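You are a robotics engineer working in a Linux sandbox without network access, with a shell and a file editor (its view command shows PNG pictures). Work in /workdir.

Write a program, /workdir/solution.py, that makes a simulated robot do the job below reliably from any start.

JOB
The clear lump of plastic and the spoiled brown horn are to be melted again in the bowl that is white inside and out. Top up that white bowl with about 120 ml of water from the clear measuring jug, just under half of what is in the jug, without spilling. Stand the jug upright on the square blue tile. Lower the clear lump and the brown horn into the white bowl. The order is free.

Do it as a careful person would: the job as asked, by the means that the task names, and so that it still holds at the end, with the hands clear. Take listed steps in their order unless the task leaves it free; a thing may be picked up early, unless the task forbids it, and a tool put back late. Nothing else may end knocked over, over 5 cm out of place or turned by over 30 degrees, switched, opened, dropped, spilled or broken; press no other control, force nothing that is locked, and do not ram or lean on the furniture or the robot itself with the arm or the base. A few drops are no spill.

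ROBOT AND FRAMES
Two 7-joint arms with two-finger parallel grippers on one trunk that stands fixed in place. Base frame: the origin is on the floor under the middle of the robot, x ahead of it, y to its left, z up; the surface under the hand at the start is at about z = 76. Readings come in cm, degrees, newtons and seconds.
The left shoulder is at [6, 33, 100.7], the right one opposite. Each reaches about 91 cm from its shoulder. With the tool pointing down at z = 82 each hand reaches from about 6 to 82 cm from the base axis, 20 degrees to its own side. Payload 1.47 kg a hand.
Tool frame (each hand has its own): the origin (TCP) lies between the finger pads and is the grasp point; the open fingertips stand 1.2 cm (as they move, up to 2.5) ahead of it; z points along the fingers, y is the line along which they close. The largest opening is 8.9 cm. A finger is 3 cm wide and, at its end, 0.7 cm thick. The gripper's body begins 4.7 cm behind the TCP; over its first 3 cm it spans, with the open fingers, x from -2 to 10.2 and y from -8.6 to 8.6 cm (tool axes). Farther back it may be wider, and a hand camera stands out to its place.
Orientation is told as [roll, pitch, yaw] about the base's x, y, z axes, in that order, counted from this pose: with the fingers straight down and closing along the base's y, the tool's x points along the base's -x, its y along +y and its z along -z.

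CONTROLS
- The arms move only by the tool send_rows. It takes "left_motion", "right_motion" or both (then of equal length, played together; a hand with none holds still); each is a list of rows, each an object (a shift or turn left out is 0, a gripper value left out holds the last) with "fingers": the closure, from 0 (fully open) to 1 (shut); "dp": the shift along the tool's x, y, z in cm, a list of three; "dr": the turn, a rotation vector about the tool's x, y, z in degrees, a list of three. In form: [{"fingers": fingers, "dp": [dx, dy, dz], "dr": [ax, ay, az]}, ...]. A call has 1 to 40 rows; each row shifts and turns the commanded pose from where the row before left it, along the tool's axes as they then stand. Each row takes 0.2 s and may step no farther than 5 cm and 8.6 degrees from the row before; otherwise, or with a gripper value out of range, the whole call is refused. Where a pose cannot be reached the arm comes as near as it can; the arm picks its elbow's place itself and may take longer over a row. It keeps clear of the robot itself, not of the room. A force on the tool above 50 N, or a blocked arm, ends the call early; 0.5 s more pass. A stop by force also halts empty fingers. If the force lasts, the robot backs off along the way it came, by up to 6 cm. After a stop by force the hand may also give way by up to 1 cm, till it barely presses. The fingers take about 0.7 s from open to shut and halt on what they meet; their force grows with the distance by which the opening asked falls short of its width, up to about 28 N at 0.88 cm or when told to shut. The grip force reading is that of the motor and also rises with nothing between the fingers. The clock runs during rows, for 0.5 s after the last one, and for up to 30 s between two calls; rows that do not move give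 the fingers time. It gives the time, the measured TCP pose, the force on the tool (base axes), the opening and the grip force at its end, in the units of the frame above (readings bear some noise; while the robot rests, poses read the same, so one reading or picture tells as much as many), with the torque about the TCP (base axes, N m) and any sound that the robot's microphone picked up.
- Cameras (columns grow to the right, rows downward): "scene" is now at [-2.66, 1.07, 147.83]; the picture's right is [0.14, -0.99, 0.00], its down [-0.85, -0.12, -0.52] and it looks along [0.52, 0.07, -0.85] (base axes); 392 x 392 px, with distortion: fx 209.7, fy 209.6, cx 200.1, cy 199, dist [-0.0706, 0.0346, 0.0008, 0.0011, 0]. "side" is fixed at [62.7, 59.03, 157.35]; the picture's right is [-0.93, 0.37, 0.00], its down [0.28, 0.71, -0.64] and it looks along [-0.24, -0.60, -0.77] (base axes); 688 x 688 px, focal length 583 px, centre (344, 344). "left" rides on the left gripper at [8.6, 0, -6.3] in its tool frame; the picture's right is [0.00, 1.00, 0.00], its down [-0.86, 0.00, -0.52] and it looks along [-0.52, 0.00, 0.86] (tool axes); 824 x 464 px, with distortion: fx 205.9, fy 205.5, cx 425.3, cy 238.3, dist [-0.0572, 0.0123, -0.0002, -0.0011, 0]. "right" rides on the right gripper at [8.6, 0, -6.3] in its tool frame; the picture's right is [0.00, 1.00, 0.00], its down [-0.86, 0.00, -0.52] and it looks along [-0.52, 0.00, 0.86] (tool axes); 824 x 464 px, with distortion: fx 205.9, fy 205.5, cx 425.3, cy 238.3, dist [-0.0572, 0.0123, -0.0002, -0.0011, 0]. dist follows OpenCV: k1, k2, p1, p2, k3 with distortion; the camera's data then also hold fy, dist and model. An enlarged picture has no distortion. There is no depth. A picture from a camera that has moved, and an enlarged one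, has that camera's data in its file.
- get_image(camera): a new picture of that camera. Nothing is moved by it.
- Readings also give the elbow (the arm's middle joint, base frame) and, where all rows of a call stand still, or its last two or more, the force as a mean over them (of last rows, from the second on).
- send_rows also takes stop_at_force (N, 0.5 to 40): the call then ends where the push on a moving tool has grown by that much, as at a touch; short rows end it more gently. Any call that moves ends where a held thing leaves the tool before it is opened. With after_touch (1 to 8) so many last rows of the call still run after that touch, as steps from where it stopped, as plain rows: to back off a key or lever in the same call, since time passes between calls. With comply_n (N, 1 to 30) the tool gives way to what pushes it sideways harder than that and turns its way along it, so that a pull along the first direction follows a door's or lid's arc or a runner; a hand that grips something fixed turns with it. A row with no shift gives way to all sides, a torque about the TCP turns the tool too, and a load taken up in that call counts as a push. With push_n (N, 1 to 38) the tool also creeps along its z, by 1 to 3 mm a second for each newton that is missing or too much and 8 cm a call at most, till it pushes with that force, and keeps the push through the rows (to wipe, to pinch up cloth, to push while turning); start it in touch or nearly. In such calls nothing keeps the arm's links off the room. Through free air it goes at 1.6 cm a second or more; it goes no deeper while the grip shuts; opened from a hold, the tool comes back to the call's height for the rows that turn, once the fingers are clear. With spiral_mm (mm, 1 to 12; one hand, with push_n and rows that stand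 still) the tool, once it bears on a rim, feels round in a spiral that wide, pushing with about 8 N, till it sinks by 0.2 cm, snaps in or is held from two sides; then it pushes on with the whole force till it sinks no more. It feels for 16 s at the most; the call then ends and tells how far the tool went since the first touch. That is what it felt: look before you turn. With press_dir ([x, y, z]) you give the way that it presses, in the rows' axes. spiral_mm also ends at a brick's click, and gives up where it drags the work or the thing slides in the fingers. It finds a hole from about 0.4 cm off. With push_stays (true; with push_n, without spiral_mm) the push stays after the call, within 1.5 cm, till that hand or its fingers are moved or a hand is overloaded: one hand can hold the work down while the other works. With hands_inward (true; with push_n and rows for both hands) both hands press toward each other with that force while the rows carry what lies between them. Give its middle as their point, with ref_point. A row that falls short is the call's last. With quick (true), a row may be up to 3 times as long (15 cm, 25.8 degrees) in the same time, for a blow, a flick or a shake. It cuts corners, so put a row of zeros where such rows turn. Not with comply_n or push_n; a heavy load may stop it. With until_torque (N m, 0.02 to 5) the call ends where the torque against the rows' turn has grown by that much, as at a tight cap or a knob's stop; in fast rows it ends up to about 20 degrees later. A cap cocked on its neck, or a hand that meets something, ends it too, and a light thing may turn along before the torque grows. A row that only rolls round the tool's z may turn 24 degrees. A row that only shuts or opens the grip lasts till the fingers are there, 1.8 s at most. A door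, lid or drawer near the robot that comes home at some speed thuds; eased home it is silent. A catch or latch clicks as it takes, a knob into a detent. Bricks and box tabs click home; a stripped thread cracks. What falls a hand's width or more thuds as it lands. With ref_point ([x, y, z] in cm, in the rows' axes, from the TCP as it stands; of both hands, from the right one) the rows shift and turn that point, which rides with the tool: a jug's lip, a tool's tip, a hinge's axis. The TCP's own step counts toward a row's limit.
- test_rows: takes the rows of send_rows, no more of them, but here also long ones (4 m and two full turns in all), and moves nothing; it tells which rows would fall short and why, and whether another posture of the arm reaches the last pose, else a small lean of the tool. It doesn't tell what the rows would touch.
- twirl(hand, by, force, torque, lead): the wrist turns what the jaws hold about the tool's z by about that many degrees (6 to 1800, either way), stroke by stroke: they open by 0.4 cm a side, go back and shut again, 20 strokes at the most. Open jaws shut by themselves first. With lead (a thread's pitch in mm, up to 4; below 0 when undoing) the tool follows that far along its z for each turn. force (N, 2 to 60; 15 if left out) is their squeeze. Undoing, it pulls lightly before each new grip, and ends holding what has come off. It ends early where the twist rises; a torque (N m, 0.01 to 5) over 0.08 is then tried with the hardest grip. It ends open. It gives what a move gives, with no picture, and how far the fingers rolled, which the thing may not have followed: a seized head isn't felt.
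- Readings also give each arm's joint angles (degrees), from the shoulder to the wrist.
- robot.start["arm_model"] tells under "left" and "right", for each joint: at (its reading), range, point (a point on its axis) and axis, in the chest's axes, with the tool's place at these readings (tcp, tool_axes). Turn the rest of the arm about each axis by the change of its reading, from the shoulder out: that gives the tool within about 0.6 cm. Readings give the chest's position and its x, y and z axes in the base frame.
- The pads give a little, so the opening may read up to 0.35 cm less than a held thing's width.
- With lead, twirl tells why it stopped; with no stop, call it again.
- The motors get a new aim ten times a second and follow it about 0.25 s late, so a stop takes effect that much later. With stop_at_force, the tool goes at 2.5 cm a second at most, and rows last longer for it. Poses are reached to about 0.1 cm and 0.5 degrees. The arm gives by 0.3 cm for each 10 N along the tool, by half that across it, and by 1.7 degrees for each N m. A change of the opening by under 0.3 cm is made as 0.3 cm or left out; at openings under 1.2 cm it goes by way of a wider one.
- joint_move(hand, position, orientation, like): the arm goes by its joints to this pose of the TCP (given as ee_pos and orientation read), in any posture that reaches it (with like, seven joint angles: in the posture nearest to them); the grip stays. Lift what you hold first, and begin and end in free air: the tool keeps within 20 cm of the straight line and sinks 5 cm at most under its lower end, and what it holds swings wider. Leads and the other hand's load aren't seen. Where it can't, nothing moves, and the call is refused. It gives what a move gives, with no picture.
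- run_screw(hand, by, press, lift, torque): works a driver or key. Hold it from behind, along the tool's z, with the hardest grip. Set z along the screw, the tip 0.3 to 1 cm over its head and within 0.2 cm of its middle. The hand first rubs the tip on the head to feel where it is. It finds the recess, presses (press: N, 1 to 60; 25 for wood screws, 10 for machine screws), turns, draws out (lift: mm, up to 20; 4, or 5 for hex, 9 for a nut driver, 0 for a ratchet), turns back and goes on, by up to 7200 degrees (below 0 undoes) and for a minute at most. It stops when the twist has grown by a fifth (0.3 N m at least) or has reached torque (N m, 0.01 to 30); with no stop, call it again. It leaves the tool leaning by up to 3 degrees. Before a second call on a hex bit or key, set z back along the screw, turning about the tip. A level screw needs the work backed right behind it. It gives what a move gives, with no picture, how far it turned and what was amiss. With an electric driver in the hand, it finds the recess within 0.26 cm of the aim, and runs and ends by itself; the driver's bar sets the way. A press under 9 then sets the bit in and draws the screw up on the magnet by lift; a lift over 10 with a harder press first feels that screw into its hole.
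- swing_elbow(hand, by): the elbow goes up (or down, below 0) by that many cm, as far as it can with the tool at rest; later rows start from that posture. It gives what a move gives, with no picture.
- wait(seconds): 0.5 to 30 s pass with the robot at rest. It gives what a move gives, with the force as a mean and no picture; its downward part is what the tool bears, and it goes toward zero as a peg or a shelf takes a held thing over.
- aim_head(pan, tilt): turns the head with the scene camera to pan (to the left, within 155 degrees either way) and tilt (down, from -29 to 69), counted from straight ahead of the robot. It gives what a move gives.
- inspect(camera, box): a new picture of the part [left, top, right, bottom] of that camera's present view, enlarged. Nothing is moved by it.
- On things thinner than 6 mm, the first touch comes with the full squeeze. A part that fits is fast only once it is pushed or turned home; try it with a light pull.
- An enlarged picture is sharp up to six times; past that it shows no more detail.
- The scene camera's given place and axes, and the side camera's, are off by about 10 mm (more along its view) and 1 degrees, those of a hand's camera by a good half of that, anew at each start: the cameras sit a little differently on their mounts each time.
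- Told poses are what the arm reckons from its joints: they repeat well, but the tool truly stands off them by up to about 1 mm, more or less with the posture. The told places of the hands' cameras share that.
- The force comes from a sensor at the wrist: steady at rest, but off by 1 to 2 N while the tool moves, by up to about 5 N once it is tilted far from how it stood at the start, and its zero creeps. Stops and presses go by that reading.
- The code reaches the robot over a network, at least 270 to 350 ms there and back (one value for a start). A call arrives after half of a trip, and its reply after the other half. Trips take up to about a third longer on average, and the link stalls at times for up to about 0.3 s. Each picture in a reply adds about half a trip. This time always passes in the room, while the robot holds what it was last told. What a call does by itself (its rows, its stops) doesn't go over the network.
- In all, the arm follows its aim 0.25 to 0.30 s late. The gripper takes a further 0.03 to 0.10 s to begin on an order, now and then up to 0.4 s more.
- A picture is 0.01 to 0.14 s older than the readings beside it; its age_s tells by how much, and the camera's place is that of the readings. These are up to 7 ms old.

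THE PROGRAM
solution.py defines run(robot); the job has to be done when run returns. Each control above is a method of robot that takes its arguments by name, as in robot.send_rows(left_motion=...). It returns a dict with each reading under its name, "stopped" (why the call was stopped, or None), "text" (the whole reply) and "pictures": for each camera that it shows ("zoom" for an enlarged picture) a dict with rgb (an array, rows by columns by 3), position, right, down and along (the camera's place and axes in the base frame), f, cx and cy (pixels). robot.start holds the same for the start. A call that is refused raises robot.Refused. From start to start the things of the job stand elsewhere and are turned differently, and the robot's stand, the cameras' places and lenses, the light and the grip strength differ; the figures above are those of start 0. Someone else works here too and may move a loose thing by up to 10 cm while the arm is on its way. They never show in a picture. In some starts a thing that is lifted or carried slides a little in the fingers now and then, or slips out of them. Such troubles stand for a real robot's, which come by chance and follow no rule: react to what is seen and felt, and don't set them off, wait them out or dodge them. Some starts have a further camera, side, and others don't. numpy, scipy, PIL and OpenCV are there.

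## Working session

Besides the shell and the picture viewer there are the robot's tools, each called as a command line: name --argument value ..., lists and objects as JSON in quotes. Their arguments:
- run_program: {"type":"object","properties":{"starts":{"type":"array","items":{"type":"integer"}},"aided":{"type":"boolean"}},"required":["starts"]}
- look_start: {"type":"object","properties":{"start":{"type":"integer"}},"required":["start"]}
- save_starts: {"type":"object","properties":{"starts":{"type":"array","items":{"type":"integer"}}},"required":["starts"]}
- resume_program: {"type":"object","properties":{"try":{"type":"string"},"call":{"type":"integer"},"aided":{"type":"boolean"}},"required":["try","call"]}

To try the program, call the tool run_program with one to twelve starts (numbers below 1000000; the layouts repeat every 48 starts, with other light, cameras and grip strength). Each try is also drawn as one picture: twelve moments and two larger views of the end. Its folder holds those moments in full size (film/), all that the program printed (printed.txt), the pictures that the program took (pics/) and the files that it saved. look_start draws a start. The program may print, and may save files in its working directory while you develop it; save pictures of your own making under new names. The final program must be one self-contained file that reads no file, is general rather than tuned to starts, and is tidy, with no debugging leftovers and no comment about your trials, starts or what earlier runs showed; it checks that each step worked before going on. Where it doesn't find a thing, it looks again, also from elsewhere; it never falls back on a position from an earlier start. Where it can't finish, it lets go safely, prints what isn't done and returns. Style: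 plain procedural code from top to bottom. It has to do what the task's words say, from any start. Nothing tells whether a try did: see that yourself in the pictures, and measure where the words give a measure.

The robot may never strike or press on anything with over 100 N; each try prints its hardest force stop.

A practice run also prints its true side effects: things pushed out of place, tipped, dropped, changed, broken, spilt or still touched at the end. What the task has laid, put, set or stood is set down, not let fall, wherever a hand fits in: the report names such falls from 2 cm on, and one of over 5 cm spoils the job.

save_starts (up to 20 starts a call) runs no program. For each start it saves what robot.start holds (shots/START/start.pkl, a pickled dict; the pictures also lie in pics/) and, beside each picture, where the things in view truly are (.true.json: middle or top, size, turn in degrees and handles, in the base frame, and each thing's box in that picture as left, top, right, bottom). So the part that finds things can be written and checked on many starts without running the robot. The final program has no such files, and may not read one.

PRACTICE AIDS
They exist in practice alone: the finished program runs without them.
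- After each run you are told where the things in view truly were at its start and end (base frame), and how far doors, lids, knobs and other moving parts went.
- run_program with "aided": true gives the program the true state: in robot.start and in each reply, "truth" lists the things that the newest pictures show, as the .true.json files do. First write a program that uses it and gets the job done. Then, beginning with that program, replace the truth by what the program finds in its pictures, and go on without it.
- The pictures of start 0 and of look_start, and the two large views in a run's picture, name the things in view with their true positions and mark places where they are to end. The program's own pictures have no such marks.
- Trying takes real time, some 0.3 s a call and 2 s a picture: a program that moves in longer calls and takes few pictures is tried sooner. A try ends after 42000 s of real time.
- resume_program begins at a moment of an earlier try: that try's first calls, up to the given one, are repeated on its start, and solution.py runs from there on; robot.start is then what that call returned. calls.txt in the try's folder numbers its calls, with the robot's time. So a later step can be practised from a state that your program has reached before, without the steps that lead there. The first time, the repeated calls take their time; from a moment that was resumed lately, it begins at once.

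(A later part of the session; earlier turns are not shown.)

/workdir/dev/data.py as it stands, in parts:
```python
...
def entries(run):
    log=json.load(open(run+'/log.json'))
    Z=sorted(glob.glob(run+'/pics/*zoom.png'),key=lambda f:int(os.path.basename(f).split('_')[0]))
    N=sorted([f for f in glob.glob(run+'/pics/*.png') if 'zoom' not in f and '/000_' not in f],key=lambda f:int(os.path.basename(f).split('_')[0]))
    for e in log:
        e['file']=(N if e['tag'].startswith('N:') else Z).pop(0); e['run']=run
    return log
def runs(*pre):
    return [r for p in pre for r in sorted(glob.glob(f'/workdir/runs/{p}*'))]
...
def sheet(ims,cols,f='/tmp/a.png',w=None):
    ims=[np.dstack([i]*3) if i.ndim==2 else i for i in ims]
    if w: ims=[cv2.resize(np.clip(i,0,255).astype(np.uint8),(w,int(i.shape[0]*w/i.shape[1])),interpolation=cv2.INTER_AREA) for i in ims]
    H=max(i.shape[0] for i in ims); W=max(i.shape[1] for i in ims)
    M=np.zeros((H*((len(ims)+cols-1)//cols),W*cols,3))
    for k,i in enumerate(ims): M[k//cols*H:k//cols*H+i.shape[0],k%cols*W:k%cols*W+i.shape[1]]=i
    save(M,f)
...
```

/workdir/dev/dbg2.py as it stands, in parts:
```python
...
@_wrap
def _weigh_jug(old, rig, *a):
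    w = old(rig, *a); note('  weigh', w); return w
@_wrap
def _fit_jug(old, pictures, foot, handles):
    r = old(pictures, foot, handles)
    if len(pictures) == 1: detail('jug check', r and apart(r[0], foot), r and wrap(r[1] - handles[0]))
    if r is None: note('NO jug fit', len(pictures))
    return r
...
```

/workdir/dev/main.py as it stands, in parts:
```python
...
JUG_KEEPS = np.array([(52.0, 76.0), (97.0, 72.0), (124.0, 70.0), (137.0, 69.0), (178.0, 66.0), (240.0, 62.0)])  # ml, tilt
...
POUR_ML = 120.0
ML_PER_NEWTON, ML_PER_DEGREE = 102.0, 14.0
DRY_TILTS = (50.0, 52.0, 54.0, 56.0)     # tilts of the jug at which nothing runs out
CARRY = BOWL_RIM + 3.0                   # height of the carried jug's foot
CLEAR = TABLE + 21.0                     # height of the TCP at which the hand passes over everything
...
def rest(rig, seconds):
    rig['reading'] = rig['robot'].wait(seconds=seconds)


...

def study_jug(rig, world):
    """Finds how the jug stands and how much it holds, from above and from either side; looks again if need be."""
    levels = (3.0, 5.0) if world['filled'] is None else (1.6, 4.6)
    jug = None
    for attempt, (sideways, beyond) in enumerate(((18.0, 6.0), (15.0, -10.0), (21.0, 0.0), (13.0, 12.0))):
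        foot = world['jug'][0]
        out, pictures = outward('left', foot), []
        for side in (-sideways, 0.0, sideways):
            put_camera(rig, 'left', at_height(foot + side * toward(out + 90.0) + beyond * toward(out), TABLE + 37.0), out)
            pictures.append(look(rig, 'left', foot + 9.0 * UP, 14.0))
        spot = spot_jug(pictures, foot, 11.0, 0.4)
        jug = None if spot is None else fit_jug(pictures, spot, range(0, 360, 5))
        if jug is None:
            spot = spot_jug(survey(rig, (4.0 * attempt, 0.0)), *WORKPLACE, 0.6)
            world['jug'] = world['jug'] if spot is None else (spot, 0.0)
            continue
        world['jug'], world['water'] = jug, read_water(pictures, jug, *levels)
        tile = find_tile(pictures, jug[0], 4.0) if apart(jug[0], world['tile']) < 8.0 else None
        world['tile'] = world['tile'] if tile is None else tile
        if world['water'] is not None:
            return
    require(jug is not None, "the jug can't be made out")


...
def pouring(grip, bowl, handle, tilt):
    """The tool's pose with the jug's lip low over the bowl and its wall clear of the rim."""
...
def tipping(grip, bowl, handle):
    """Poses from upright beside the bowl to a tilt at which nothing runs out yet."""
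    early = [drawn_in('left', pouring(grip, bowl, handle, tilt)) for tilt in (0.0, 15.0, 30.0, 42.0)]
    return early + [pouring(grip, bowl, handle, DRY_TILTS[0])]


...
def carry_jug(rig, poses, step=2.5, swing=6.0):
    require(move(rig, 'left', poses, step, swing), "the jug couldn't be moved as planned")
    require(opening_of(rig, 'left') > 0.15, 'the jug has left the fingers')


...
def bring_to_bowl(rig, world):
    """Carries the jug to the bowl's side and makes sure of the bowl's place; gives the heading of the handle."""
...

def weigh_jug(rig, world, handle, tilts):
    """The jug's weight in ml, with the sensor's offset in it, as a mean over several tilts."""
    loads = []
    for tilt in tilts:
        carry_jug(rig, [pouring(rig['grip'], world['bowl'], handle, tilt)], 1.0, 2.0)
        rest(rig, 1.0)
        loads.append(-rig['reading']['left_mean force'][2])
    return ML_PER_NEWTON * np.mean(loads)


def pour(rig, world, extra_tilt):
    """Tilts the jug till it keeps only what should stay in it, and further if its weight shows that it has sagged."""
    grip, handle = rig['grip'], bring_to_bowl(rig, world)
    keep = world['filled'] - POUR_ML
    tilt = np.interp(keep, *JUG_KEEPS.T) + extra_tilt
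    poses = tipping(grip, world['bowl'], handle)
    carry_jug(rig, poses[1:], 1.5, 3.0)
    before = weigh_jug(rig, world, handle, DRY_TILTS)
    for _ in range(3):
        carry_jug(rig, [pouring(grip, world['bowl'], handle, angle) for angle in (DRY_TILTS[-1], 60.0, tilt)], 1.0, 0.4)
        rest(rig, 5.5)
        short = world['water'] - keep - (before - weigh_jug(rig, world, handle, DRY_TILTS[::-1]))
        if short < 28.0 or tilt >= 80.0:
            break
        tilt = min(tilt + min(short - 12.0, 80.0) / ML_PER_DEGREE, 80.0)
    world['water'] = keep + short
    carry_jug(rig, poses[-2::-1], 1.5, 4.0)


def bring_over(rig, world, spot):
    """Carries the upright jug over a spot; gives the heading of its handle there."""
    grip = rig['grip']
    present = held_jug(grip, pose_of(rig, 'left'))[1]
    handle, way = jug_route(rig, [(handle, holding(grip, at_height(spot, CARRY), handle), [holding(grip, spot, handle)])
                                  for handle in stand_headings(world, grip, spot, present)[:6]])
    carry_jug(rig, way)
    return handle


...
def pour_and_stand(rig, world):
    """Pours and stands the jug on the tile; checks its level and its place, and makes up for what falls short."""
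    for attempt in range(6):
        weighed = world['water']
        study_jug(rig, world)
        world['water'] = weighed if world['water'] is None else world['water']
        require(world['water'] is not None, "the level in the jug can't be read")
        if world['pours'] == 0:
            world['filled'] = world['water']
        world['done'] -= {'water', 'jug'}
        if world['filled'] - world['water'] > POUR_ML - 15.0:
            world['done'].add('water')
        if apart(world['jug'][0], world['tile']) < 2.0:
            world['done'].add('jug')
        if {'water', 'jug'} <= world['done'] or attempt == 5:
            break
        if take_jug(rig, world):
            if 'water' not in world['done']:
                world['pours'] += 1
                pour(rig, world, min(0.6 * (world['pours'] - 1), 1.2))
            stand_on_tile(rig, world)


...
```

View /workdir/runs/011_start0/film.png

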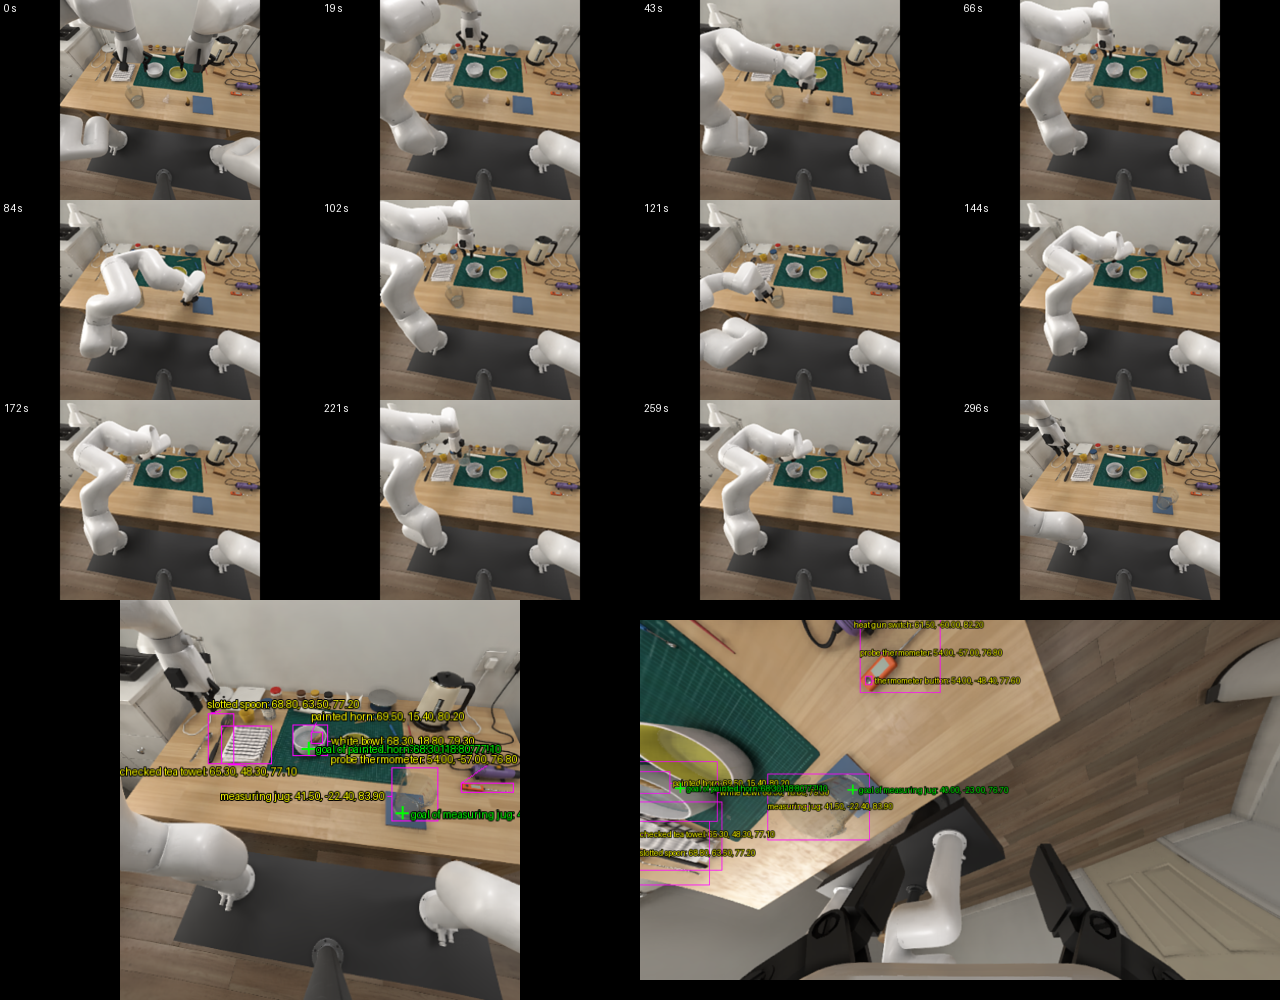

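```bash
cd /workdir; cat runs/011_start9/full.txt | cut -c1-160; ls runs/011_start9 runs/011_start9/film
```

```text
  move 1 put_camera r True [38.0,-28.0,113.7] [42,-31,-23,115,-12,94,-138] w 8.88
  look 1 survey call 2
  move 3 put_camera r True [47.0,-27.9,111.8] [18,-12,-9,105,-2,87,-11] w 8.88
  look 2 survey call 4
  move 5 park r True [30.0,-58.0,112.0] [-5,-30,-30,115,-14,91,2] w 8.88
  move 6 put_camera l True [36.4,18.5,113.7] [48,-27,-16,113,-7,93,-137] w 8.88
  look 3 survey call 7
  look 4 survey call 8
  move 9 put_camera l True [53.4,15.0,111.8] [29,7,-10,83,1,90,20] w 8.88
  look 5 survey call 10
  move 11 put_camera l True [24.8,16.3,106.6] [38,-45,2,138,2,87,44] w 8.88
  look 6 study_jug call 12
  move 13 put_camera l True [23.7,34.1,106.8] [31,-65,-16,143,-14,101,25] w 8.88
  look 7 study_jug call 14
  move 15 put_camera l True [22.4,52.2,106.8] [28,-70,-36,133,-36,109,4] w 8.88
  look 8 study_jug call 16
jug: err 0.2 0.20 water 254.37 off tile 63.14 pics 3
stock horn 0.3 lump 0.1 bowl 0.2 tile 0.2 1 [0.3,-0.5,-1.0,0.1,0.2,-0.0] [-0.2,0.3,-0.4,0.1,-0.1,0.5]
  move 17 put_camera l True [30.9,6.4,101.6] [64,-23,-14,131,-6,72,5] w 8.88
  look 9 shape_near call 18
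  move 21 go_over l True [36.5,-0.0,96.9] [60,-4,-12,121,-1,63,36] w 5.99
  move 22 pinch l True [36.5,-0.0,87.6] [59,3,-11,129,1,48,35] w 5.99
  look 10 shape_near call 23
  move 24 shift_height l True [36.5,-0.0,78.6] [61,15,-13,133,6,33,31] w 5.99
pinch lump l True at [36.5,-0.0] err 0.0 z 78.67 lean 0 w 0.67
  move 26 carry l True [59.3,17.3,87.8] [40,24,-27,104,13,55,-10] w 0.45
  look 11 lower_into_bowl call 27
bowl check [0.4] ['0.3']
  move 28 shift_height l True [59.4,17.3,85.0] [39,26,-26,105,14,52,-11] w 0.39
  move 29 shift_height l False [59.4,17.3,79.7] [37,31,-23,107,17,45,-13] w 0.36
  touch set_down 0.60 w 0.36
  move 31 rise l True [59.4,17.3,97.0] [38,18,-26,96,8,68,-7] w 2.97
  move 32 put_camera l True [51.1,18.5,101.8] [43,-1,-25,109,0,72,0] w 2.97
  look 12 seen_in_bowl call 33
  move 35 put_camera l True [19.7,-7.8,101.8] [68,-9,3,119,1,70,0] w 0.00
  look 13 shape_near call 36
  move 39 go_over l True [22.3,-15.8,96.9] [68,9,4,106,-1,66,6] w 5.99
  move 40 pinch l True [22.3,-15.8,88.2] [71,14,0,114,0,52,4] w 5.99
  look 14 shape_near call 41
  move 42 shift_height l True [22.3,-15.8,79.2] [70,23,1,118,0,39,4] w 5.99
pinch horn l True at [22.3,-15.8] err 0.3 z 79.18 lean 0 w 3.19
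  move 44 carry l True [58.8,14.4,87.9] [38,23,-22,103,10,55,-5] w 3.16
  look 15 lower_into_bowl call 45
bowl check [0.07] ['0.3']
  move 46 shift_height l True [58.8,14.4,84.9] [38,26,-21,105,11,52,-6] w 3.16
  move 47 shift_height l False [58.8,14.4,80.8] [36,30,-19,106,13,46,-7] w 3.16
  touch set_down 1.71 w 3.16
  move 49 rise l True [58.7,14.4,97.0] [37,18,-20,95,7,68,-3] w 4.45
  move 50 put_camera l True [51.1,18.4,101.6] [39,-1,-21,110,0,71,0] w 4.48
  look 16 seen_in_bowl call 51
  move 52 put_camera l True [24.7,16.5,106.8] [42,-45,-1,138,0,88,46] w 4.45
  look 17 study_jug call 53
  move 54 put_camera l True [23.5,34.3,106.7] [34,-66,-18,143,-16,102,28] w 4.45
  look 18 study_jug call 55
  move 56 put_camera l True [22.1,52.3,106.8] [31,-73,-37,133,-38,111,7] w 4.45
  look 19 study_jug call 57
jug: err 0.2 -0.20 water 254.37 off tile 63.16 pics 3
  move 60 go_over l True [28.8,39.4,97.7] [49,-73,-43,149,-38,96,-1] w 4.17
  move 61 take_jug l True [28.8,39.5,94.1] [47,-75,-48,154,-42,92,-1] w 4.17
  look 20 take_jug call 62
jug check 0.04 1.12
  move 63 take_jug l True [28.8,39.5,88.6] [45,-75,-57,161,-51,86,-1] w 4.17
  move 65 carry_jug l True [28.7,39.4,98.0] [48,-73,-42,149,-37,96,-1] w 0.59
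  move 67 carry_jug l True [51.9,23.6,97.9] [49,-4,-36,119,-4,61,117] w 0.56
  look 21 bring_to_bowl call 68
bowl check [0.27] ['0.2']
  move 69 carry_jug l True [52.1,22.4,95.7] [58,27,-33,96,-26,91,132] w 0.56
  move 70 carry_jug l True [52.1,22.5,95.6] [58,27,-33,96,-26,91,132] w 0.56
  move 72 carry_jug l True [52.1,22.3,95.0] [59,29,-33,95,-26,91,132] w 0.56
  move 74 carry_jug l True [52.2,22.1,94.4] [59,31,-33,94,-27,92,132] w 0.56
  move 76 carry_jug l True [52.2,22.0,94.0] [59,33,-33,93,-27,93,133] w 0.56
  weigh 434.78
  move 78 carry_jug l True [52.5,20.6,92.3] [59,46,-32,84,-29,102,132] w 0.56
  move 80 carry_jug l True [52.1,22.0,94.1] [59,33,-33,93,-27,93,132] w 0.56
  move 82 carry_jug l True [52.1,22.1,94.4] [59,31,-33,94,-27,92,133] w 0.56
  move 84 carry_jug l True [52.1,22.3,95.1] [59,29,-33,95,-26,92,132] w 0.56
  move 86 carry_jug l True [52.1,22.4,95.6] [58,27,-33,96,-26,91,132] w 0.56
  weigh 346.55
  move 89 carry_jug l True [52.4,20.6,92.4] [60,46,-32,84,-30,102,132] w 0.56
  move 91 carry_jug l True [52.2,22.0,94.1] [59,33,-32,93,-27,94,132] w 0.56
  move 93 carry_jug l True [52.2,22.1,94.5] [58,32,-32,94,-26,93,132] w 0.56
  move 95 carry_jug l True [52.0,22.3,95.0] [58,29,-33,95,-26,92,132] w 0.56
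  move 97 carry_jug l True [52.1,22.4,95.6] [58,27,-33,96,-26,91,132] w 0.56
  weigh 312.12
  move 99 carry_jug l True [51.9,23.5,98.0] [50,-4,-37,119,-4,62,117] w 0.56
  move 101 carry_jug l True [32.9,-22.9,98.1] [72,27,-11,80,5,70,88] w 0.56
  look 22 stand_on_tile call 102
tile check 0.11 0.1
  move 103 shift_height l True [32.9,-22.9,92.3] [72,29,-10,87,6,61,87] w 0.56
  move 104 shift_height l False [32.9,-22.9,90.0] [72,30,-10,89,6,58,87] w 0.56
  touch stand_jug 1.73 w 0.56
  move 106 shift_height l True [32.9,-22.9,97.3] [72,27,-10,81,4,69,88] w 4.20
  move 107 put_camera l True [16.9,-26.2,106.8] [74,28,9,63,-4,89,17] w 4.20
  look 23 study_jug call 108
  move 109 put_camera l True [32.2,-21.2,106.7] [60,28,6,63,-2,89,1] w 4.20
  look 24 study_jug call 110
  move 111 put_camera l True [45.7,-12.3,106.7] [49,27,-1,64,0,89,-16] w 4.20
  look 25 study_jug call 112
jug: err 0.2 0.80 water 105.43 off tile 0.34 pics 3
  move 113 park l True [47.8,45.1,110.1] [19,-10,-31,104,-5,84,-11] w 4.20
calls 113 pics 25
runs/011_start9:
calls.txt
film
film.png
full.txt
log.json
pics
printed.txt
solution.py

runs/011_start9/film:
00_0s.png
01_18s.png
02_37s.png
03_56s.png
04_73s.png
05_91s.png
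06_101s.png
07_121s.png
08_147s.png
09_173s.png
10_204s.png
11_239s.png
```

```bash
cd /workdir && cat dev/data.py dev/mont.py; ls runs/011_start9/pics | head -60; grep -n -i "sound\|hear" runs/011_start9/calls.txt | head; sed -n 75,80p runs/011_start9/calls.txt | cut -c1-300
```

```text
import sys,json,glob,os,pickle
import numpy as np, cv2
from PIL import Image
def loadpic(f):
    f=f.replace('.png','').replace('.json','')
    p=json.load(open(f+'.json'))
    p={k:(np.array(v,float) if isinstance(v,list) else v) for k,v in p.items()}
    p['rgb']=np.array(Image.open(f+'.png').convert('RGB')); p['file']=f; return p
def entries(run):
    log=json.load(open(run+'/log.json'))
    Z=sorted(glob.glob(run+'/pics/*zoom.png'),key=lambda f:int(os.path.basename(f).split('_')[0]))
    N=sorted([f for f in glob.glob(run+'/pics/*.png') if 'zoom' not in f and '/000_' not in f],key=lambda f:int(os.path.basename(f).split('_')[0]))
    for e in log:
        e['file']=(N if e['tag'].startswith('N:') else Z).pop(0); e['run']=run
    return log
def runs(*pre):
    return [r for p in pre for r in sorted(glob.glob(f'/workdir/runs/{p}*'))]
def save(im,f='/tmp/a.png'): Image.fromarray(np.clip(im,0,255).astype(np.uint8)).save(f)
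def sheet(ims,cols,f='/tmp/a.png',w=None):
    ims=[np.dstack([i]*3) if i.ndim==2 else i for i in ims]
    if w: ims=[cv2.resize(np.clip(i,0,255).astype(np.uint8),(w,int(i.shape[0]*w/i.shape[1])),interpolation=cv2.INTER_AREA) for i in ims]
    H=max(i.shape[0] for i in ims); W=max(i.shape[1] for i in ims)
    M=np.zeros((H*((len(ims)+cols-1)//cols),W*cols,3))
    for k,i in enumerate(ims): M[k//cols*H:k//cols*H+i.shape[0],k%cols*W:k%cols*W+i.shape[1]]=i
    save(M,f)
def source(*parts):
    g={}
    exec(compile(''.join(open(f'/workdir/dev/{p}.py').read() for p in parts),'src','exec'),g); return g
def setup(*parts):
    g=source('p1_base','dbg','p2_cam',*parts)
    M=json.load(open('/workdir/dev/mounts.json')) 
    def pic(e):
        m=M[e['run']][e['hand']] if e['run'] in M else e['mount']
        return g['corrected'](loadpic(e['file']),np.array(m))
    def T(e,name):
        t=e['truth'].get(name)
        if t is None: return None
        c=np.array(t['centre'],float)
        if name=='measuring jug': return g['at_height'](c-1.55*g['toward'](t['yaw']),c[2]-7.25),t['yaw']
        return c
    g['pic']=pic; g['T']=T
    return g
def chart(x,ys,title='',lo=0,hi=1,w=300,h=170):
    im=np.full((h,w,3),255,np.uint8); cols=[(200,0,0),(0,150,0),(0,0,220),(200,120,0),(150,0,150),(0,150,150)]
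    for k,y in enumerate(ys):
        p=np.column_stack([(x-x[0])/(x[-1]-x[0])*(w-1),(hi-y)/(hi-lo)*(h-1)]).astype(np.int32)
        last=k==len(ys)-1
        cv2.polylines(im,[p],False,(0,0,0) if last else cols[k%6],2 if last else 1,cv2.LINE_AA)
    for t in range(int(np.ceil(x[0])),int(x[-1])+1):
        u=int((t-x[0])/(x[-1]-x[0])*(w-1)); cv2.line(im,(u,h-8),(u,h),(0,0,0))
    cv2.putText(im,title,(3,12),0,.4,(0,0,0)); cv2.rectangle(im,(0,0),(w-1,h-1),(128,128,128)); return im
import sys
from PIL import Image, ImageDraw
def mont(files,out,cols=3,w=500):
    ims=[Image.open(f).convert('RGB') for f in files]
    ims=[i.resize((w,int(i.height*w/i.width)),Image.LANCZOS) for i in ims]
    rows=[ims[i:i+cols] for i in range(0,len(ims),cols)]
    H=sum(max(i.height for i in r) for r in rows)
    M=Image.new('RGB',(w*cols,H)); y=0;k=0
    for r in rows:
        for j,i in enumerate(r):
            M.paste(i,(j*w,y)); ImageDraw.Draw(M).text((j*w+3,y+3),'/'.join(files[k].split('/')[-3::2]),fill=(255,0,0)); k+=1
        y+=max(i.height for i in r)
    M.save(out)
if __name__=='__main__':
    mont(sys.argv[3:],'/tmp/a.png',int(sys.argv[1]),int(sys.argv[2]))
000_left.json
000_left.png
000_right.json
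000_right.png
000_scene.json
000_scene.png
000_side.json
000_side.png
002_zoom.json
002_zoom.png
005_zoom.json
005_zoom.png
008_zoom.json
008_zoom.png
009_zoom.json
009_zoom.png
013_zoom.json
013_zoom.png
016_zoom.json
016_zoom.png
018_zoom.json
018_zoom.png
020_zoom.json
020_zoom.png
024_zoom.json
024_zoom.png
030_zoom.json
030_zoom.png
036_zoom.json
036_zoom.png
044_zoom.json
044_zoom.png
048_zoom.json
048_zoom.png
054_zoom.json
054_zoom.png
060_zoom.json
060_zoom.png
068_zoom.json
068_zoom.png
070_zoom.json
070_zoom.png
072_zoom.json
072_zoom.png
075_zoom.json
075_zoom.png
081_zoom.json
081_zoom.png
089_zoom.json
089_zoom.png
132_zoom.json
132_zoom.png
139_zoom.json
139_zoom.png
141_zoom.json
141_zoom.png
143_zoom.json
143_zoom.png
75 144.2 s wait
76 145.2 s send_rows
77 147.1 s wait
78 154.9 s send_rows
79 161.2 s wait
80 163.7 s send_rows
```

```bash
cd /workdir/dev && cat > show.py <<'E'
import sys
from data import *
# show.py tag cols width run-prefix...
tag,cols,w=sys.argv[1].split(','),int(sys.argv[2]),int(sys.argv[3])
ims=[]
for r in runs(*sys.argv[4:]):
    for k,e in enumerate(entries(r)):
        if e['tag'] in tag or str(k+1) in tag:
            im=np.array(Image.open(e['file']).convert('RGB')); s=w/max(im.shape[:2])
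            im=cv2.resize(im,None,fx=s,fy=s,interpolation=cv2.INTER_AREA)
            cv2.putText(im,r.split('/')[-1].replace('start','')+' #%d'%(k+1),(3,14),0,.5,(255,0,0),1); ims.append(im)
sheet(ims,cols)
E
python3 show.py seen_in_bowl,bring_to_bowl 4 330 011
```

```text
(no output)
```

View /tmp/a.png

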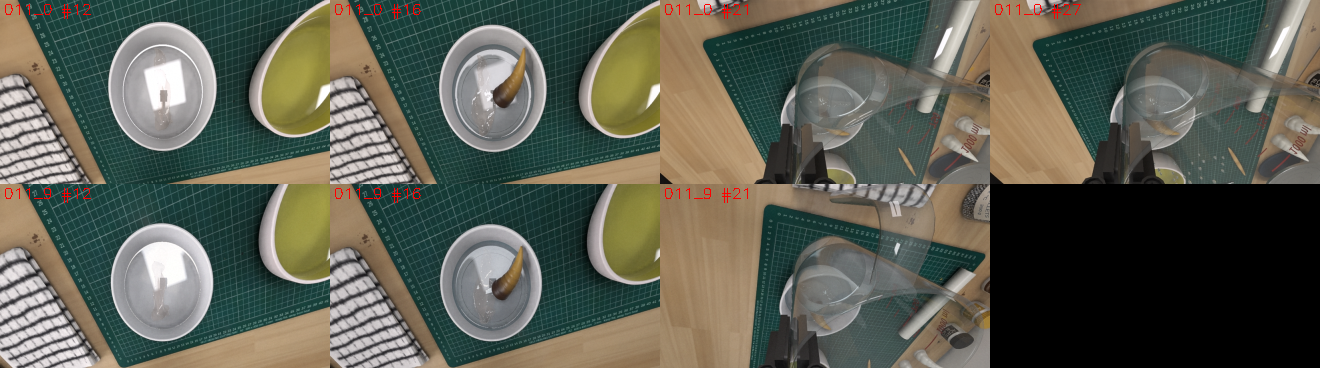

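```bash
cd /workdir/dev && python3 - <<'E'
s=open('main.py').read()
a=s.index('def weigh_jug('); b=s.index('def bring_over(')
s=s[:a]+'''def pour(rig, world, extra_tilt):
    """Tilts the jug slowly till it keeps only what should stay in it, lets it run out, and rights it."""
    grip, handle = rig['grip'], bring_to_bowl(rig, world)
    tilt = np.interp(world['filled'] - POUR_ML, *JUG_KEEPS.T) + extra_tilt
    poses = tipping(grip, world['bowl'], handle)
    carry_jug(rig, poses[1:], 1.5, 3.0)
    carry_jug(rig, [pouring(grip, world['bowl'], handle, angle) for angle in (60.0, tilt)], 1.0, 0.4)
    rest(rig, 5.5)
    carry_jug(rig, poses[::-1], 1.2, 2.5)


'''+s[b:]
s=s.replace("ML_PER_NEWTON, ML_PER_DEGREE = 102.0, 14.0\nDRY_TILTS = (50.0, 52.0, 54.0, 56.0)     # tilts of the jug at which nothing runs out\n","DRY_TILT = 55.0                          # a tilt of the jug at which nothing runs out yet\n")
s=s.replace("DRY_TILTS[0]","DRY_TILT")
s=s.replace('''        weighed = world['water']
        study_jug(rig, world)
        world['water'] = weighed if world['water'] is None else world['water']
''','''        study_jug(rig, world)
''')
open('main.py','w').write(s)
d=open('dbg2.py').read()
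a=d.index("@_wrap\ndef _weigh_jug"); b=d.index("@_wrap\ndef _fit_jug")
open('dbg2.py','w').write(d[:a]+d[b:])
E
grep -n "DRY_TILT" main.py; cat > build.sh <<'E'
cd /workdir/dev && cat main.py dbg2.py > ../solution.py
E
sh build.sh
```

```text
40:DRY_TILT = 55.0                          # a tilt of the jug at which nothing runs out yet
950:    return early + [pouring(grip, bowl, handle, DRY_TILT)]
972:        reach = stretch('left', [pouring(grip, bowl, handle, tilt) for tilt in (DRY_TILT, 60.0, 76.0)])
```

run_program --starts '[4,12,15,16,21,27]' --aided true

```text
start 4: the program ran to its end; ended at 198 s after 86 calls; force stops 0; side effects: none; picture: runs/012_start4/film.png
truly, at the start (base frame, cm): measuring jug middle [40.9, 45.7, 83.2], turned -127.0 degrees; white bowl middle [59.0, 22.5, 79.3], turned 6.0 degrees; ceramic tile top [40.0, -23.0, 76.7], turned -95.0 degrees; plastic lump middle [41.5, 5.0, 76.5]; painted horn middle [28.3, -18.4, 79.2], turned 89.0 degrees; ceramic tile middle [40.0, -23.0, 76.3], turned -90.0 degrees; green bowl middle [65.7, -2.0, 79.3], turned -90.0 degrees
truly, at the end (base frame, cm): measuring jug middle [40.6, -22.5, 83.9], turned 33.0 degrees; white bowl middle [59.0, 22.5, 79.3], turned 6.0 degrees; ceramic tile top [40.0, -23.0, 76.7], turned -95.0 degrees; plastic lump middle [58.6, 23.8, 77.9]; painted horn middle [59.5, 18.6, 80.1], turned -142.0 degrees; checked tea towel middle [65.3, 48.3, 77.1], its own corners [[53.9, 56.7, 76.3], [53.7, 55.7, 76.9], [53.1, 55.1, 77.5], [55.0, 57.0, 77.8]], 26% lying open; slotted spoon middle [68.8, 63.5, 77.2], turned 5.0 degrees; thermometer button middle [54.0, -48.4, 77.6], slid to -0.0 (shut 0.0, open 0.2); probe thermometer middle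 [54.0, -57.0, 76.8], turned -90.0 degrees; heat gun switch middle [61.5, -60.0, 82.2], slid to 0.0 (shut 0.0, open 1.0); spoon middle [61.5, 70.5, 76.9], turned -9.0 degrees
truly, parts that move: thermometer button slides from 0 (shut) to 2 (open) mm: -0 at the start, -0 to -0 on the way, -0 at the end; heat gun switch slides from 0 (shut) to 10 (open) mm: 0 at the start, 0 to 0 on the way, 0 at the end
jug: err 0.1 -0.10 water 254.37 off tile 69.82 pics 3
pinch lump l True at [41.4,5.0] err 0.1 z 78.70 lean 0 w 0.70
  touch set_down 0.77 w 0.38
pinch horn l True at [28.4,-18.3] err 0.1 z 79.13 lean 0 w 3.20
  touch set_down 1.59 w 3.20
jug: err 0.1 -0.10 water 252.76 off tile 69.82 pics 3
  touch stand_jug 3.41 w 0.51
jug: err 0.0 1.20 water 116.17 off tile 0.75 pics 3
Done, with 137 ml poured by the level in the jug.
calls 86 pics 25

start 12: the program ran to its end; ended at 198 s after 86 calls; force stops 0; side effects: none; picture: runs/012_start12/film.png
truly, at the start (base frame, cm): measuring jug middle [35.0, 25.8, 83.2], turned 85.0 degrees; white bowl middle [70.2, 16.8, 79.3], turned 113.0 degrees; ceramic tile top [35.0, -23.0, 76.7], turned -95.0 degrees; plastic lump middle [36.5, 5.0, 76.5]; painted horn middle [47.2, -28.1, 79.2], turned 76.0 degrees; ceramic tile middle [35.0, -23.0, 76.3], turned -90.0 degrees; green bowl middle [60.7, -2.0, 79.3], turned -90.0 degrees
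truly, at the end (base frame, cm): measuring jug middle [35.7, -21.7, 83.9], turned 60.0 degrees; white bowl middle [70.2, 16.8, 79.3], turned 113.0 degrees; ceramic tile top [35.0, -23.0, 76.7], turned -95.0 degrees; plastic lump middle [69.8, 15.2, 78.4]; painted horn middle [68.7, 12.3, 80.9], turned 70.0 degrees; checked tea towel middle [60.3, 48.3, 77.1], its own corners [[48.9, 56.7, 76.3], [48.7, 55.7, 76.9], [48.1, 55.1, 77.5], [50.0, 57.0, 77.8]], 26% lying open; heat gun switch middle [56.5, -60.0, 82.2], slid to 0.0 (shut 0.0, open 1.0); thermometer button middle [49.0, -48.4, 77.6], slid to -0.0 (shut 0.0, open 0.2); probe thermometer middle [49.0, -57.0, 76.8], turned -90.0 degrees; slotted spoon middle [63.8, 63.5, 77.2], turned 5.0 degrees; heat gun middle [56.5, -61.2, 78.9], turned 90.0 degrees; pellet jar lid middle [82.0, 43.5, 84.2], turned -90.0 degrees; spoon middle [56.5, 70.5, 76.9], turned -9.0 degrees; weighing cup middle [78.5, 54.0, 78.5], turned -90.0 degrees
truly, parts that move: thermometer button slides from 0 (shut) to 2 (open) mm: -0 at the start, -0 to -0 on the way, -0 at the end; heat gun switch slides from 0 (shut) to 10 (open) mm: 0 at the start, 0 to 0 on the way, 0 at the end; kettle switch turns from 0 (shut) to 14 (open) degrees: 0 at the start, 0 to 0 on the way, 0 at the end
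jug: err 0.1 1.00 water 251.16 off tile 47.40 pics 3
pinch lump l True at [36.3,5.0] err 0.2 z 78.68 lean 0 w 0.64
  touch set_down 0.73 w 0.48
pinch horn l True at [47.4,-28.0] err 0.2 z 79.62 lean 22 w 2.99
  touch set_down 3.20 w 2.76
jug: err 0.1 1.00 water 254.37 off tile 47.40 pics 3
  touch stand_jug 1.89 w 0.53
jug: err 0.2 0.90 water 133.13 off tile 0.14 pics 3
Done, with 121 ml poured by the level in the jug.
calls 86 pics 25

start 15: the program ran to its end; ended at 184 s after 86 calls; force stops 0; side effects: none; picture: runs/012_start15/film.png
truly, at the start (base frame, cm): measuring jug middle [40.4, 23.9, 83.2], turned -28.0 degrees; white bowl middle [73.1, 7.8, 79.3], turned -45.0 degrees; ceramic tile top [45.0, -33.0, 76.7], turned -95.0 degrees; plastic lump middle [46.5, -5.0, 76.5]; painted horn middle [44.4, -19.0, 79.2], turned -94.0 degrees; ceramic tile middle [45.0, -33.0, 76.3], turned -90.0 degrees
truly, at the end (base frame, cm): measuring jug middle [45.0, -32.1, 83.9], turned 77.0 degrees; white bowl middle [73.1, 7.8, 79.3], turned -45.0 degrees; ceramic tile top [45.0, -33.0, 76.7], turned -95.0 degrees; plastic lump middle [73.9, 11.0, 78.1]; painted horn middle [73.5, 5.6, 80.0], turned -137.0 degrees; checked tea towel middle [70.3, 38.3, 77.1], its own corners [[58.9, 46.7, 76.3], [58.7, 45.7, 76.9], [58.1, 45.1, 77.5], [60.0, 47.0, 77.8]], 26% lying open; slotted spoon middle [73.8, 53.5, 77.2], turned 5.0 degrees; spoon middle [66.5, 60.5, 76.9], turned -9.0 degrees; thermometer button middle [59.0, -58.4, 77.6], slid to -0.0 (shut 0.0, open 0.2)
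truly, parts that move: thermometer button slides from 0 (shut) to 2 (open) mm: -0 at the start, -0 to -0 on the way, -0 at the end
jug: err 0.3 -0.20 water 259.18 off tile 57.75 pics 3
pinch lump l True at [46.6,-5.1] err 0.1 z 78.65 lean 0 w 0.73
  touch set_down 0.66 w 0.53
pinch horn l True at [44.1,-19.1] err 0.3 z 79.06 lean 0 w 3.25
  touch set_down 1.11 w 3.25
jug: err 0.3 -0.40 water 262.39 off tile 57.73 pics 3
  touch stand_jug 1.44 w 0.66
jug: err 0.1 -1.10 water 140.87 off tile 0.71 pics 3
Done, with 122 ml poured by the level in the jug.
calls 86 pics 25

start 16: the program ran to its end; ended at 602 s after 339 calls; force stops 0; side effects: none; picture: runs/012_start16/film.png
truly, at the start (base frame, cm): measuring jug middle [42.3, 39.6, 83.2], turned -3.0 degrees; white bowl middle [79.0, 18.9, 79.3], turned 92.0 degrees; ceramic tile top [45.0, -28.0, 76.7], turned -95.0 degrees; plastic lump middle [46.5, 0.0, 76.5]; painted horn middle [50.7, -7.5, 79.2], turned -98.0 degrees; ceramic tile middle [45.0, -28.0, 76.3], turned -90.0 degrees; green bowl middle [70.7, -7.0, 79.3], turned -90.0 degrees
truly, at the end (base frame, cm): measuring jug middle [46.2, -27.1, 83.9], turned 33.0 degrees; white bowl middle [79.0, 18.9, 79.3], turned 92.0 degrees; ceramic tile top [45.0, -28.0, 76.7], turned -95.0 degrees; plastic lump middle [79.1, 19.6, 78.3]; painted horn middle [54.1, 6.3, 77.2], turned -110.0 degrees; checked tea towel middle [70.3, 43.3, 77.1], its own corners [[58.9, 51.7, 76.3], [58.7, 50.7, 76.9], [58.1, 50.1, 77.5], [60.0, 52.0, 77.8]], 26% lying open; slotted spoon middle [73.8, 58.5, 77.2], turned 5.0 degrees; spoon middle [66.5, 65.5, 76.9], turned -9.0 degrees
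truly, parts that move: thermometer button slides from 0 (shut) to 2 (open) mm: -0 at the start, -0 to -0 on the way, -0 at the end; heat gun switch slides from 0 (shut) to 10 (open) mm: 0 at the start, 0 to 0 on the way, 0 at the end; dial turns from 0 (shut) to 355 (open) degrees: 0 at the start, 0 to 0 on the way, 0 at the end
jug: err 0.2 -0.10 water 254.37 off tile 67.77 pics 3
pinch lump l True at [46.6,-0.1] err 0.1 z 78.73 lean 0 w 0.68
  touch set_down 0.83 w 0.49
pinch horn l True at [50.5,-7.6] err 0.2 z 79.14 lean 0 w 3.20
SHORT 44 carry left stopped in row 6 (left hand): the held thing left the tool; the commanded pose i [53.9,6.8,82.0] [78.6,17.4,87.9] [34,23,-5,115,1,38,46]
pinch horn l False at [52.9,6.3] err 1.2 z 87.72 lean 0 w 5.99
pinch horn l False at [52.6,6.1] err 1.5 z 87.55 lean 0 w 5.99
pinch horn l False at [52.9,6.3] err 1.2 z 87.55 lean 0 w 5.99
pinch horn l False at [52.9,6.3] err 1.2 z 87.55 lean 0 w 5.99
pinch horn l False at [53.0,6.2] err 1.1 z 87.55 lean 0 w 5.99
pinch horn l False at [53.0,6.3] err 1.1 z 87.73 lean 0 w 5.99
Leaving the horn for now: the horn got away too often.
jug: err 0.2 -0.10 water 259.18 off tile 67.79 pics 3
swing_elbow 12.00 [168.3,-37.0,-157.2,66.1,-11.7,77.2,48.2]
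swing_elbow -24.00 [154.1,-89.1,-49.2,61.6,-110.1,122.7,69.2]
Leaving the jug for now: the arm can't take the jug there.
  touch stand_jug 1.01 w 0.59
pinch horn l False at [53.0,6.3] err 1.1 z 87.55 lean 0 w 5.99
pinch horn l False at [52.9,6.3] err 1.2 z 87.60 lean 0 w 5.99
pinch horn l False at [52.8,6.3] err 1.3 z 87.51 lean 0 w 5.99
pinch horn l False at [52.9,6.3] err 1.2 z 87.64 lean 0 w 5.99
pinch horn l False at [52.9,6.3] err 1.2 z 87.52 lean 0 w 5.99
pinch horn l False at [52.8,6.3] err 1.3 z 87.56 lean 0 w 5.99
pinch horn l False at [52.9,6.3] err 1.2 z 87.49 lean 0 w 5.99
Leaving the horn for now: the horn got away too often.
jug: err 0.3 0.40 water 147.07 off tile 67.89 pics 3
  touch stand_jug 1.06 w 0.59
jug: err 0.2 1.10 water 142.42 off tile 0.11 pics 3
pinch horn l False at [52.9,6.2] err 1.2 z 87.55 lean 0 w 5.99
pinch horn l False at [53.0,6.3] err 1.1 z 87.66 lean 0 w 5.99
pinch horn l False at [53.1,6.3] err 1.0 z 87.62 lean 0 w 5.99
pinch horn l False at [52.8,6.3] err 1.3 z 87.64 lean 0 w 5.99
pinch horn l False at [52.8,6.3] err 1.3 z 87.67 lean 0 w 5.99
pinch horn l False at [52.9,6.3] err 1.2 z 87.54 lean 0 w 5.99
pinch horn l False at [52.9,6.3] err 1.2 z 87.52 lean 0 w 5.99
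Leaving the horn for now: the horn got away too often.
Not done: lower the brown horn into the white bowl.
calls 339 pics 97

start 21: the program ran to its end; ended at 206 s after 90 calls; force stops 0; side effects: none; picture: runs/012_start21/film.png
truly, at the start (base frame, cm): measuring jug middle [26.0, 4.6, 83.2], turned 87.0 degrees; white bowl middle [67.3, 18.6, 79.3], turned 105.0 degrees; ceramic tile top [35.0, -28.0, 76.7], turned -95.0 degrees; plastic lump middle [36.5, 0.0, 76.5]; painted horn middle [29.0, -16.2, 79.2], turned 34.0 degrees; ceramic tile middle [35.0, -28.0, 76.3], turned -90.0 degrees; green bowl middle [60.7, -7.0, 79.3], turned -90.0 degrees
truly, at the end (base frame, cm): measuring jug middle [36.5, -27.2, 83.9], turned 20.0 degrees; white bowl middle [67.3, 18.6, 79.3], turned 105.0 degrees; ceramic tile top [35.0, -28.0, 76.7], turned -95.0 degrees; plastic lump middle [27.4, -10.6, 76.9]; painted horn middle [66.2, 17.1, 80.0], turned 34.0 degrees; checked tea towel middle [60.3, 43.3, 77.1], its own corners [[48.9, 51.7, 76.3], [48.7, 50.7, 76.9], [48.1, 50.1, 77.5], [50.0, 52.0, 77.8]], 26% lying open; slotted spoon middle [63.8, 58.5, 77.2], turned 5.0 degrees; thermometer button middle [49.0, -53.4, 77.6], slid to -0.0 (shut 0.0, open 0.2); probe thermometer middle [49.0, -62.0, 76.8], turned -90.0 degrees; heat gun switch middle [56.5, -65.0, 82.2], slid to 0.0 (shut 0.0, open 1.0); spoon middle [56.5, 65.5, 76.9], turned -9.0 degrees; heat gun middle [56.5, -66.2, 78.9], turned 90.0 degrees; pellet jar lid middle [82.0, 38.5, 84.2], turned -90.0 degrees; weighing cup middle [78.5, 49.0, 78.5], turned -90.0 degrees
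truly, parts that move: thermometer button slides from 0 (shut) to 2 (open) mm: -0 at the start, -0 to -0 on the way, -0 at the end; heat gun switch slides from 0 (shut) to 10 (open) mm: 0 at the start, 0 to 0 on the way, 0 at the end; dial turns from 0 (shut) to 355 (open) degrees: 0 at the start, 0 to 0 on the way, 0 at the end
jug: err 0.2 0.80 water 262.39 off tile 32.20 pics 3
pinch lump l True at [36.4,-0.1] err 0.2 z 79.30 lean 21 w 0.19
pinch horn l False at [29.1,-16.3] err 1.8 z 88.07 lean 0 w 6.00
pinch horn l True at [30.1,-18.0] err 0.2 z 79.23 lean 0 w 3.19
  touch set_down 1.23 w 3.17
jug: err 0.2 0.80 water 262.39 off tile 32.19 pics 3
  touch stand_jug 1.13 w 0.55
jug: err 0.2 1.10 water 120.79 off tile 0.22 pics 3
Done, with 142 ml poured by the level in the jug.
calls 90 pics 26

start 27: the program ran to its end; ended at 283 s after 144 calls; force stops 0; side effects: none; picture: runs/012_start27/film.png
truly, at the start (base frame, cm): measuring jug middle [37.9, 11.6, 83.2], turned -180.0 degrees; white bowl middle [78.3, 15.1, 79.3], turned 129.0 degrees; ceramic tile top [45.0, -28.0, 76.7], turned -95.0 degrees; plastic lump middle [46.5, 0.0, 76.5]; painted horn middle [46.2, -9.6, 79.2], turned 46.0 degrees; ceramic tile middle [45.0, -28.0, 76.3], turned -90.0 degrees; green bowl middle [70.7, -7.0, 79.3], turned -90.0 degrees
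truly, at the end (base frame, cm): measuring jug middle [46.4, -27.3, 83.9], turned 33.0 degrees; white bowl middle [78.3, 15.1, 79.3], turned 129.0 degrees; ceramic tile top [45.0, -28.0, 76.7], turned -95.0 degrees; plastic lump middle [35.0, 5.3, 77.7]; painted horn middle [77.6, 13.7, 80.0], turned 33.0 degrees; checked tea towel middle [70.3, 43.3, 77.1], its own corners [[58.9, 51.7, 76.3], [58.7, 50.7, 76.9], [58.1, 50.1, 77.5], [60.0, 52.0, 77.8]], 26% lying open; slotted spoon middle [73.8, 58.5, 77.2], turned 5.0 degrees; spoon middle [66.5, 65.5, 76.9], turned -9.0 degrees
truly, parts that move: thermometer button slides from 0 (shut) to 2 (open) mm: -0 at the start, -0 to -0 on the way, -0 at the end; dial turns from 0 (shut) to 355 (open) degrees: 0 at the start, 0 to 0 on the way, 0 at the end
jug: err 0.2 -0.50 water 259.18 off tile 39.88 pics 3
pinch lump l False at [46.5,-0.0] err 0.0 z 79.33 lean 32 w 5.97
pinch lump l True at [46.3,-0.3] err 0.1 z 79.28 lean 32 w 0.24
pinch horn l False at [46.6,-9.6] err 0.4 z 79.12 lean 1 w 5.99
pinch horn l True at [42.0,-5.8] err 0.5 z 79.15 lean 0 w 3.21
  touch set_down 1.28 w 3.21
jug: err 0.1 -0.50 water 259.18 off tile 39.91 pics 3
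swing_elbow 12.00 [148.6,-60.0,-99.3,62.1,-57.8,93.2,66.6]
swing_elbow -24.00 [170.3,-99.1,-21.9,64.0,-142.7,135.6,59.8]
Leaving the jug for now: the arm can't take the jug there.
  touch stand_jug 1.03 w 0.59
jug: err 0.2 0.40 water 153.28 off tile 39.89 pics 3
  touch stand_jug 0.99 w 0.59
jug: err 0.3 -0.50 water 142.42 off tile 0.16 pics 3
Done, with 117 ml poured by the level in the jug.
calls 144 pics 33
```

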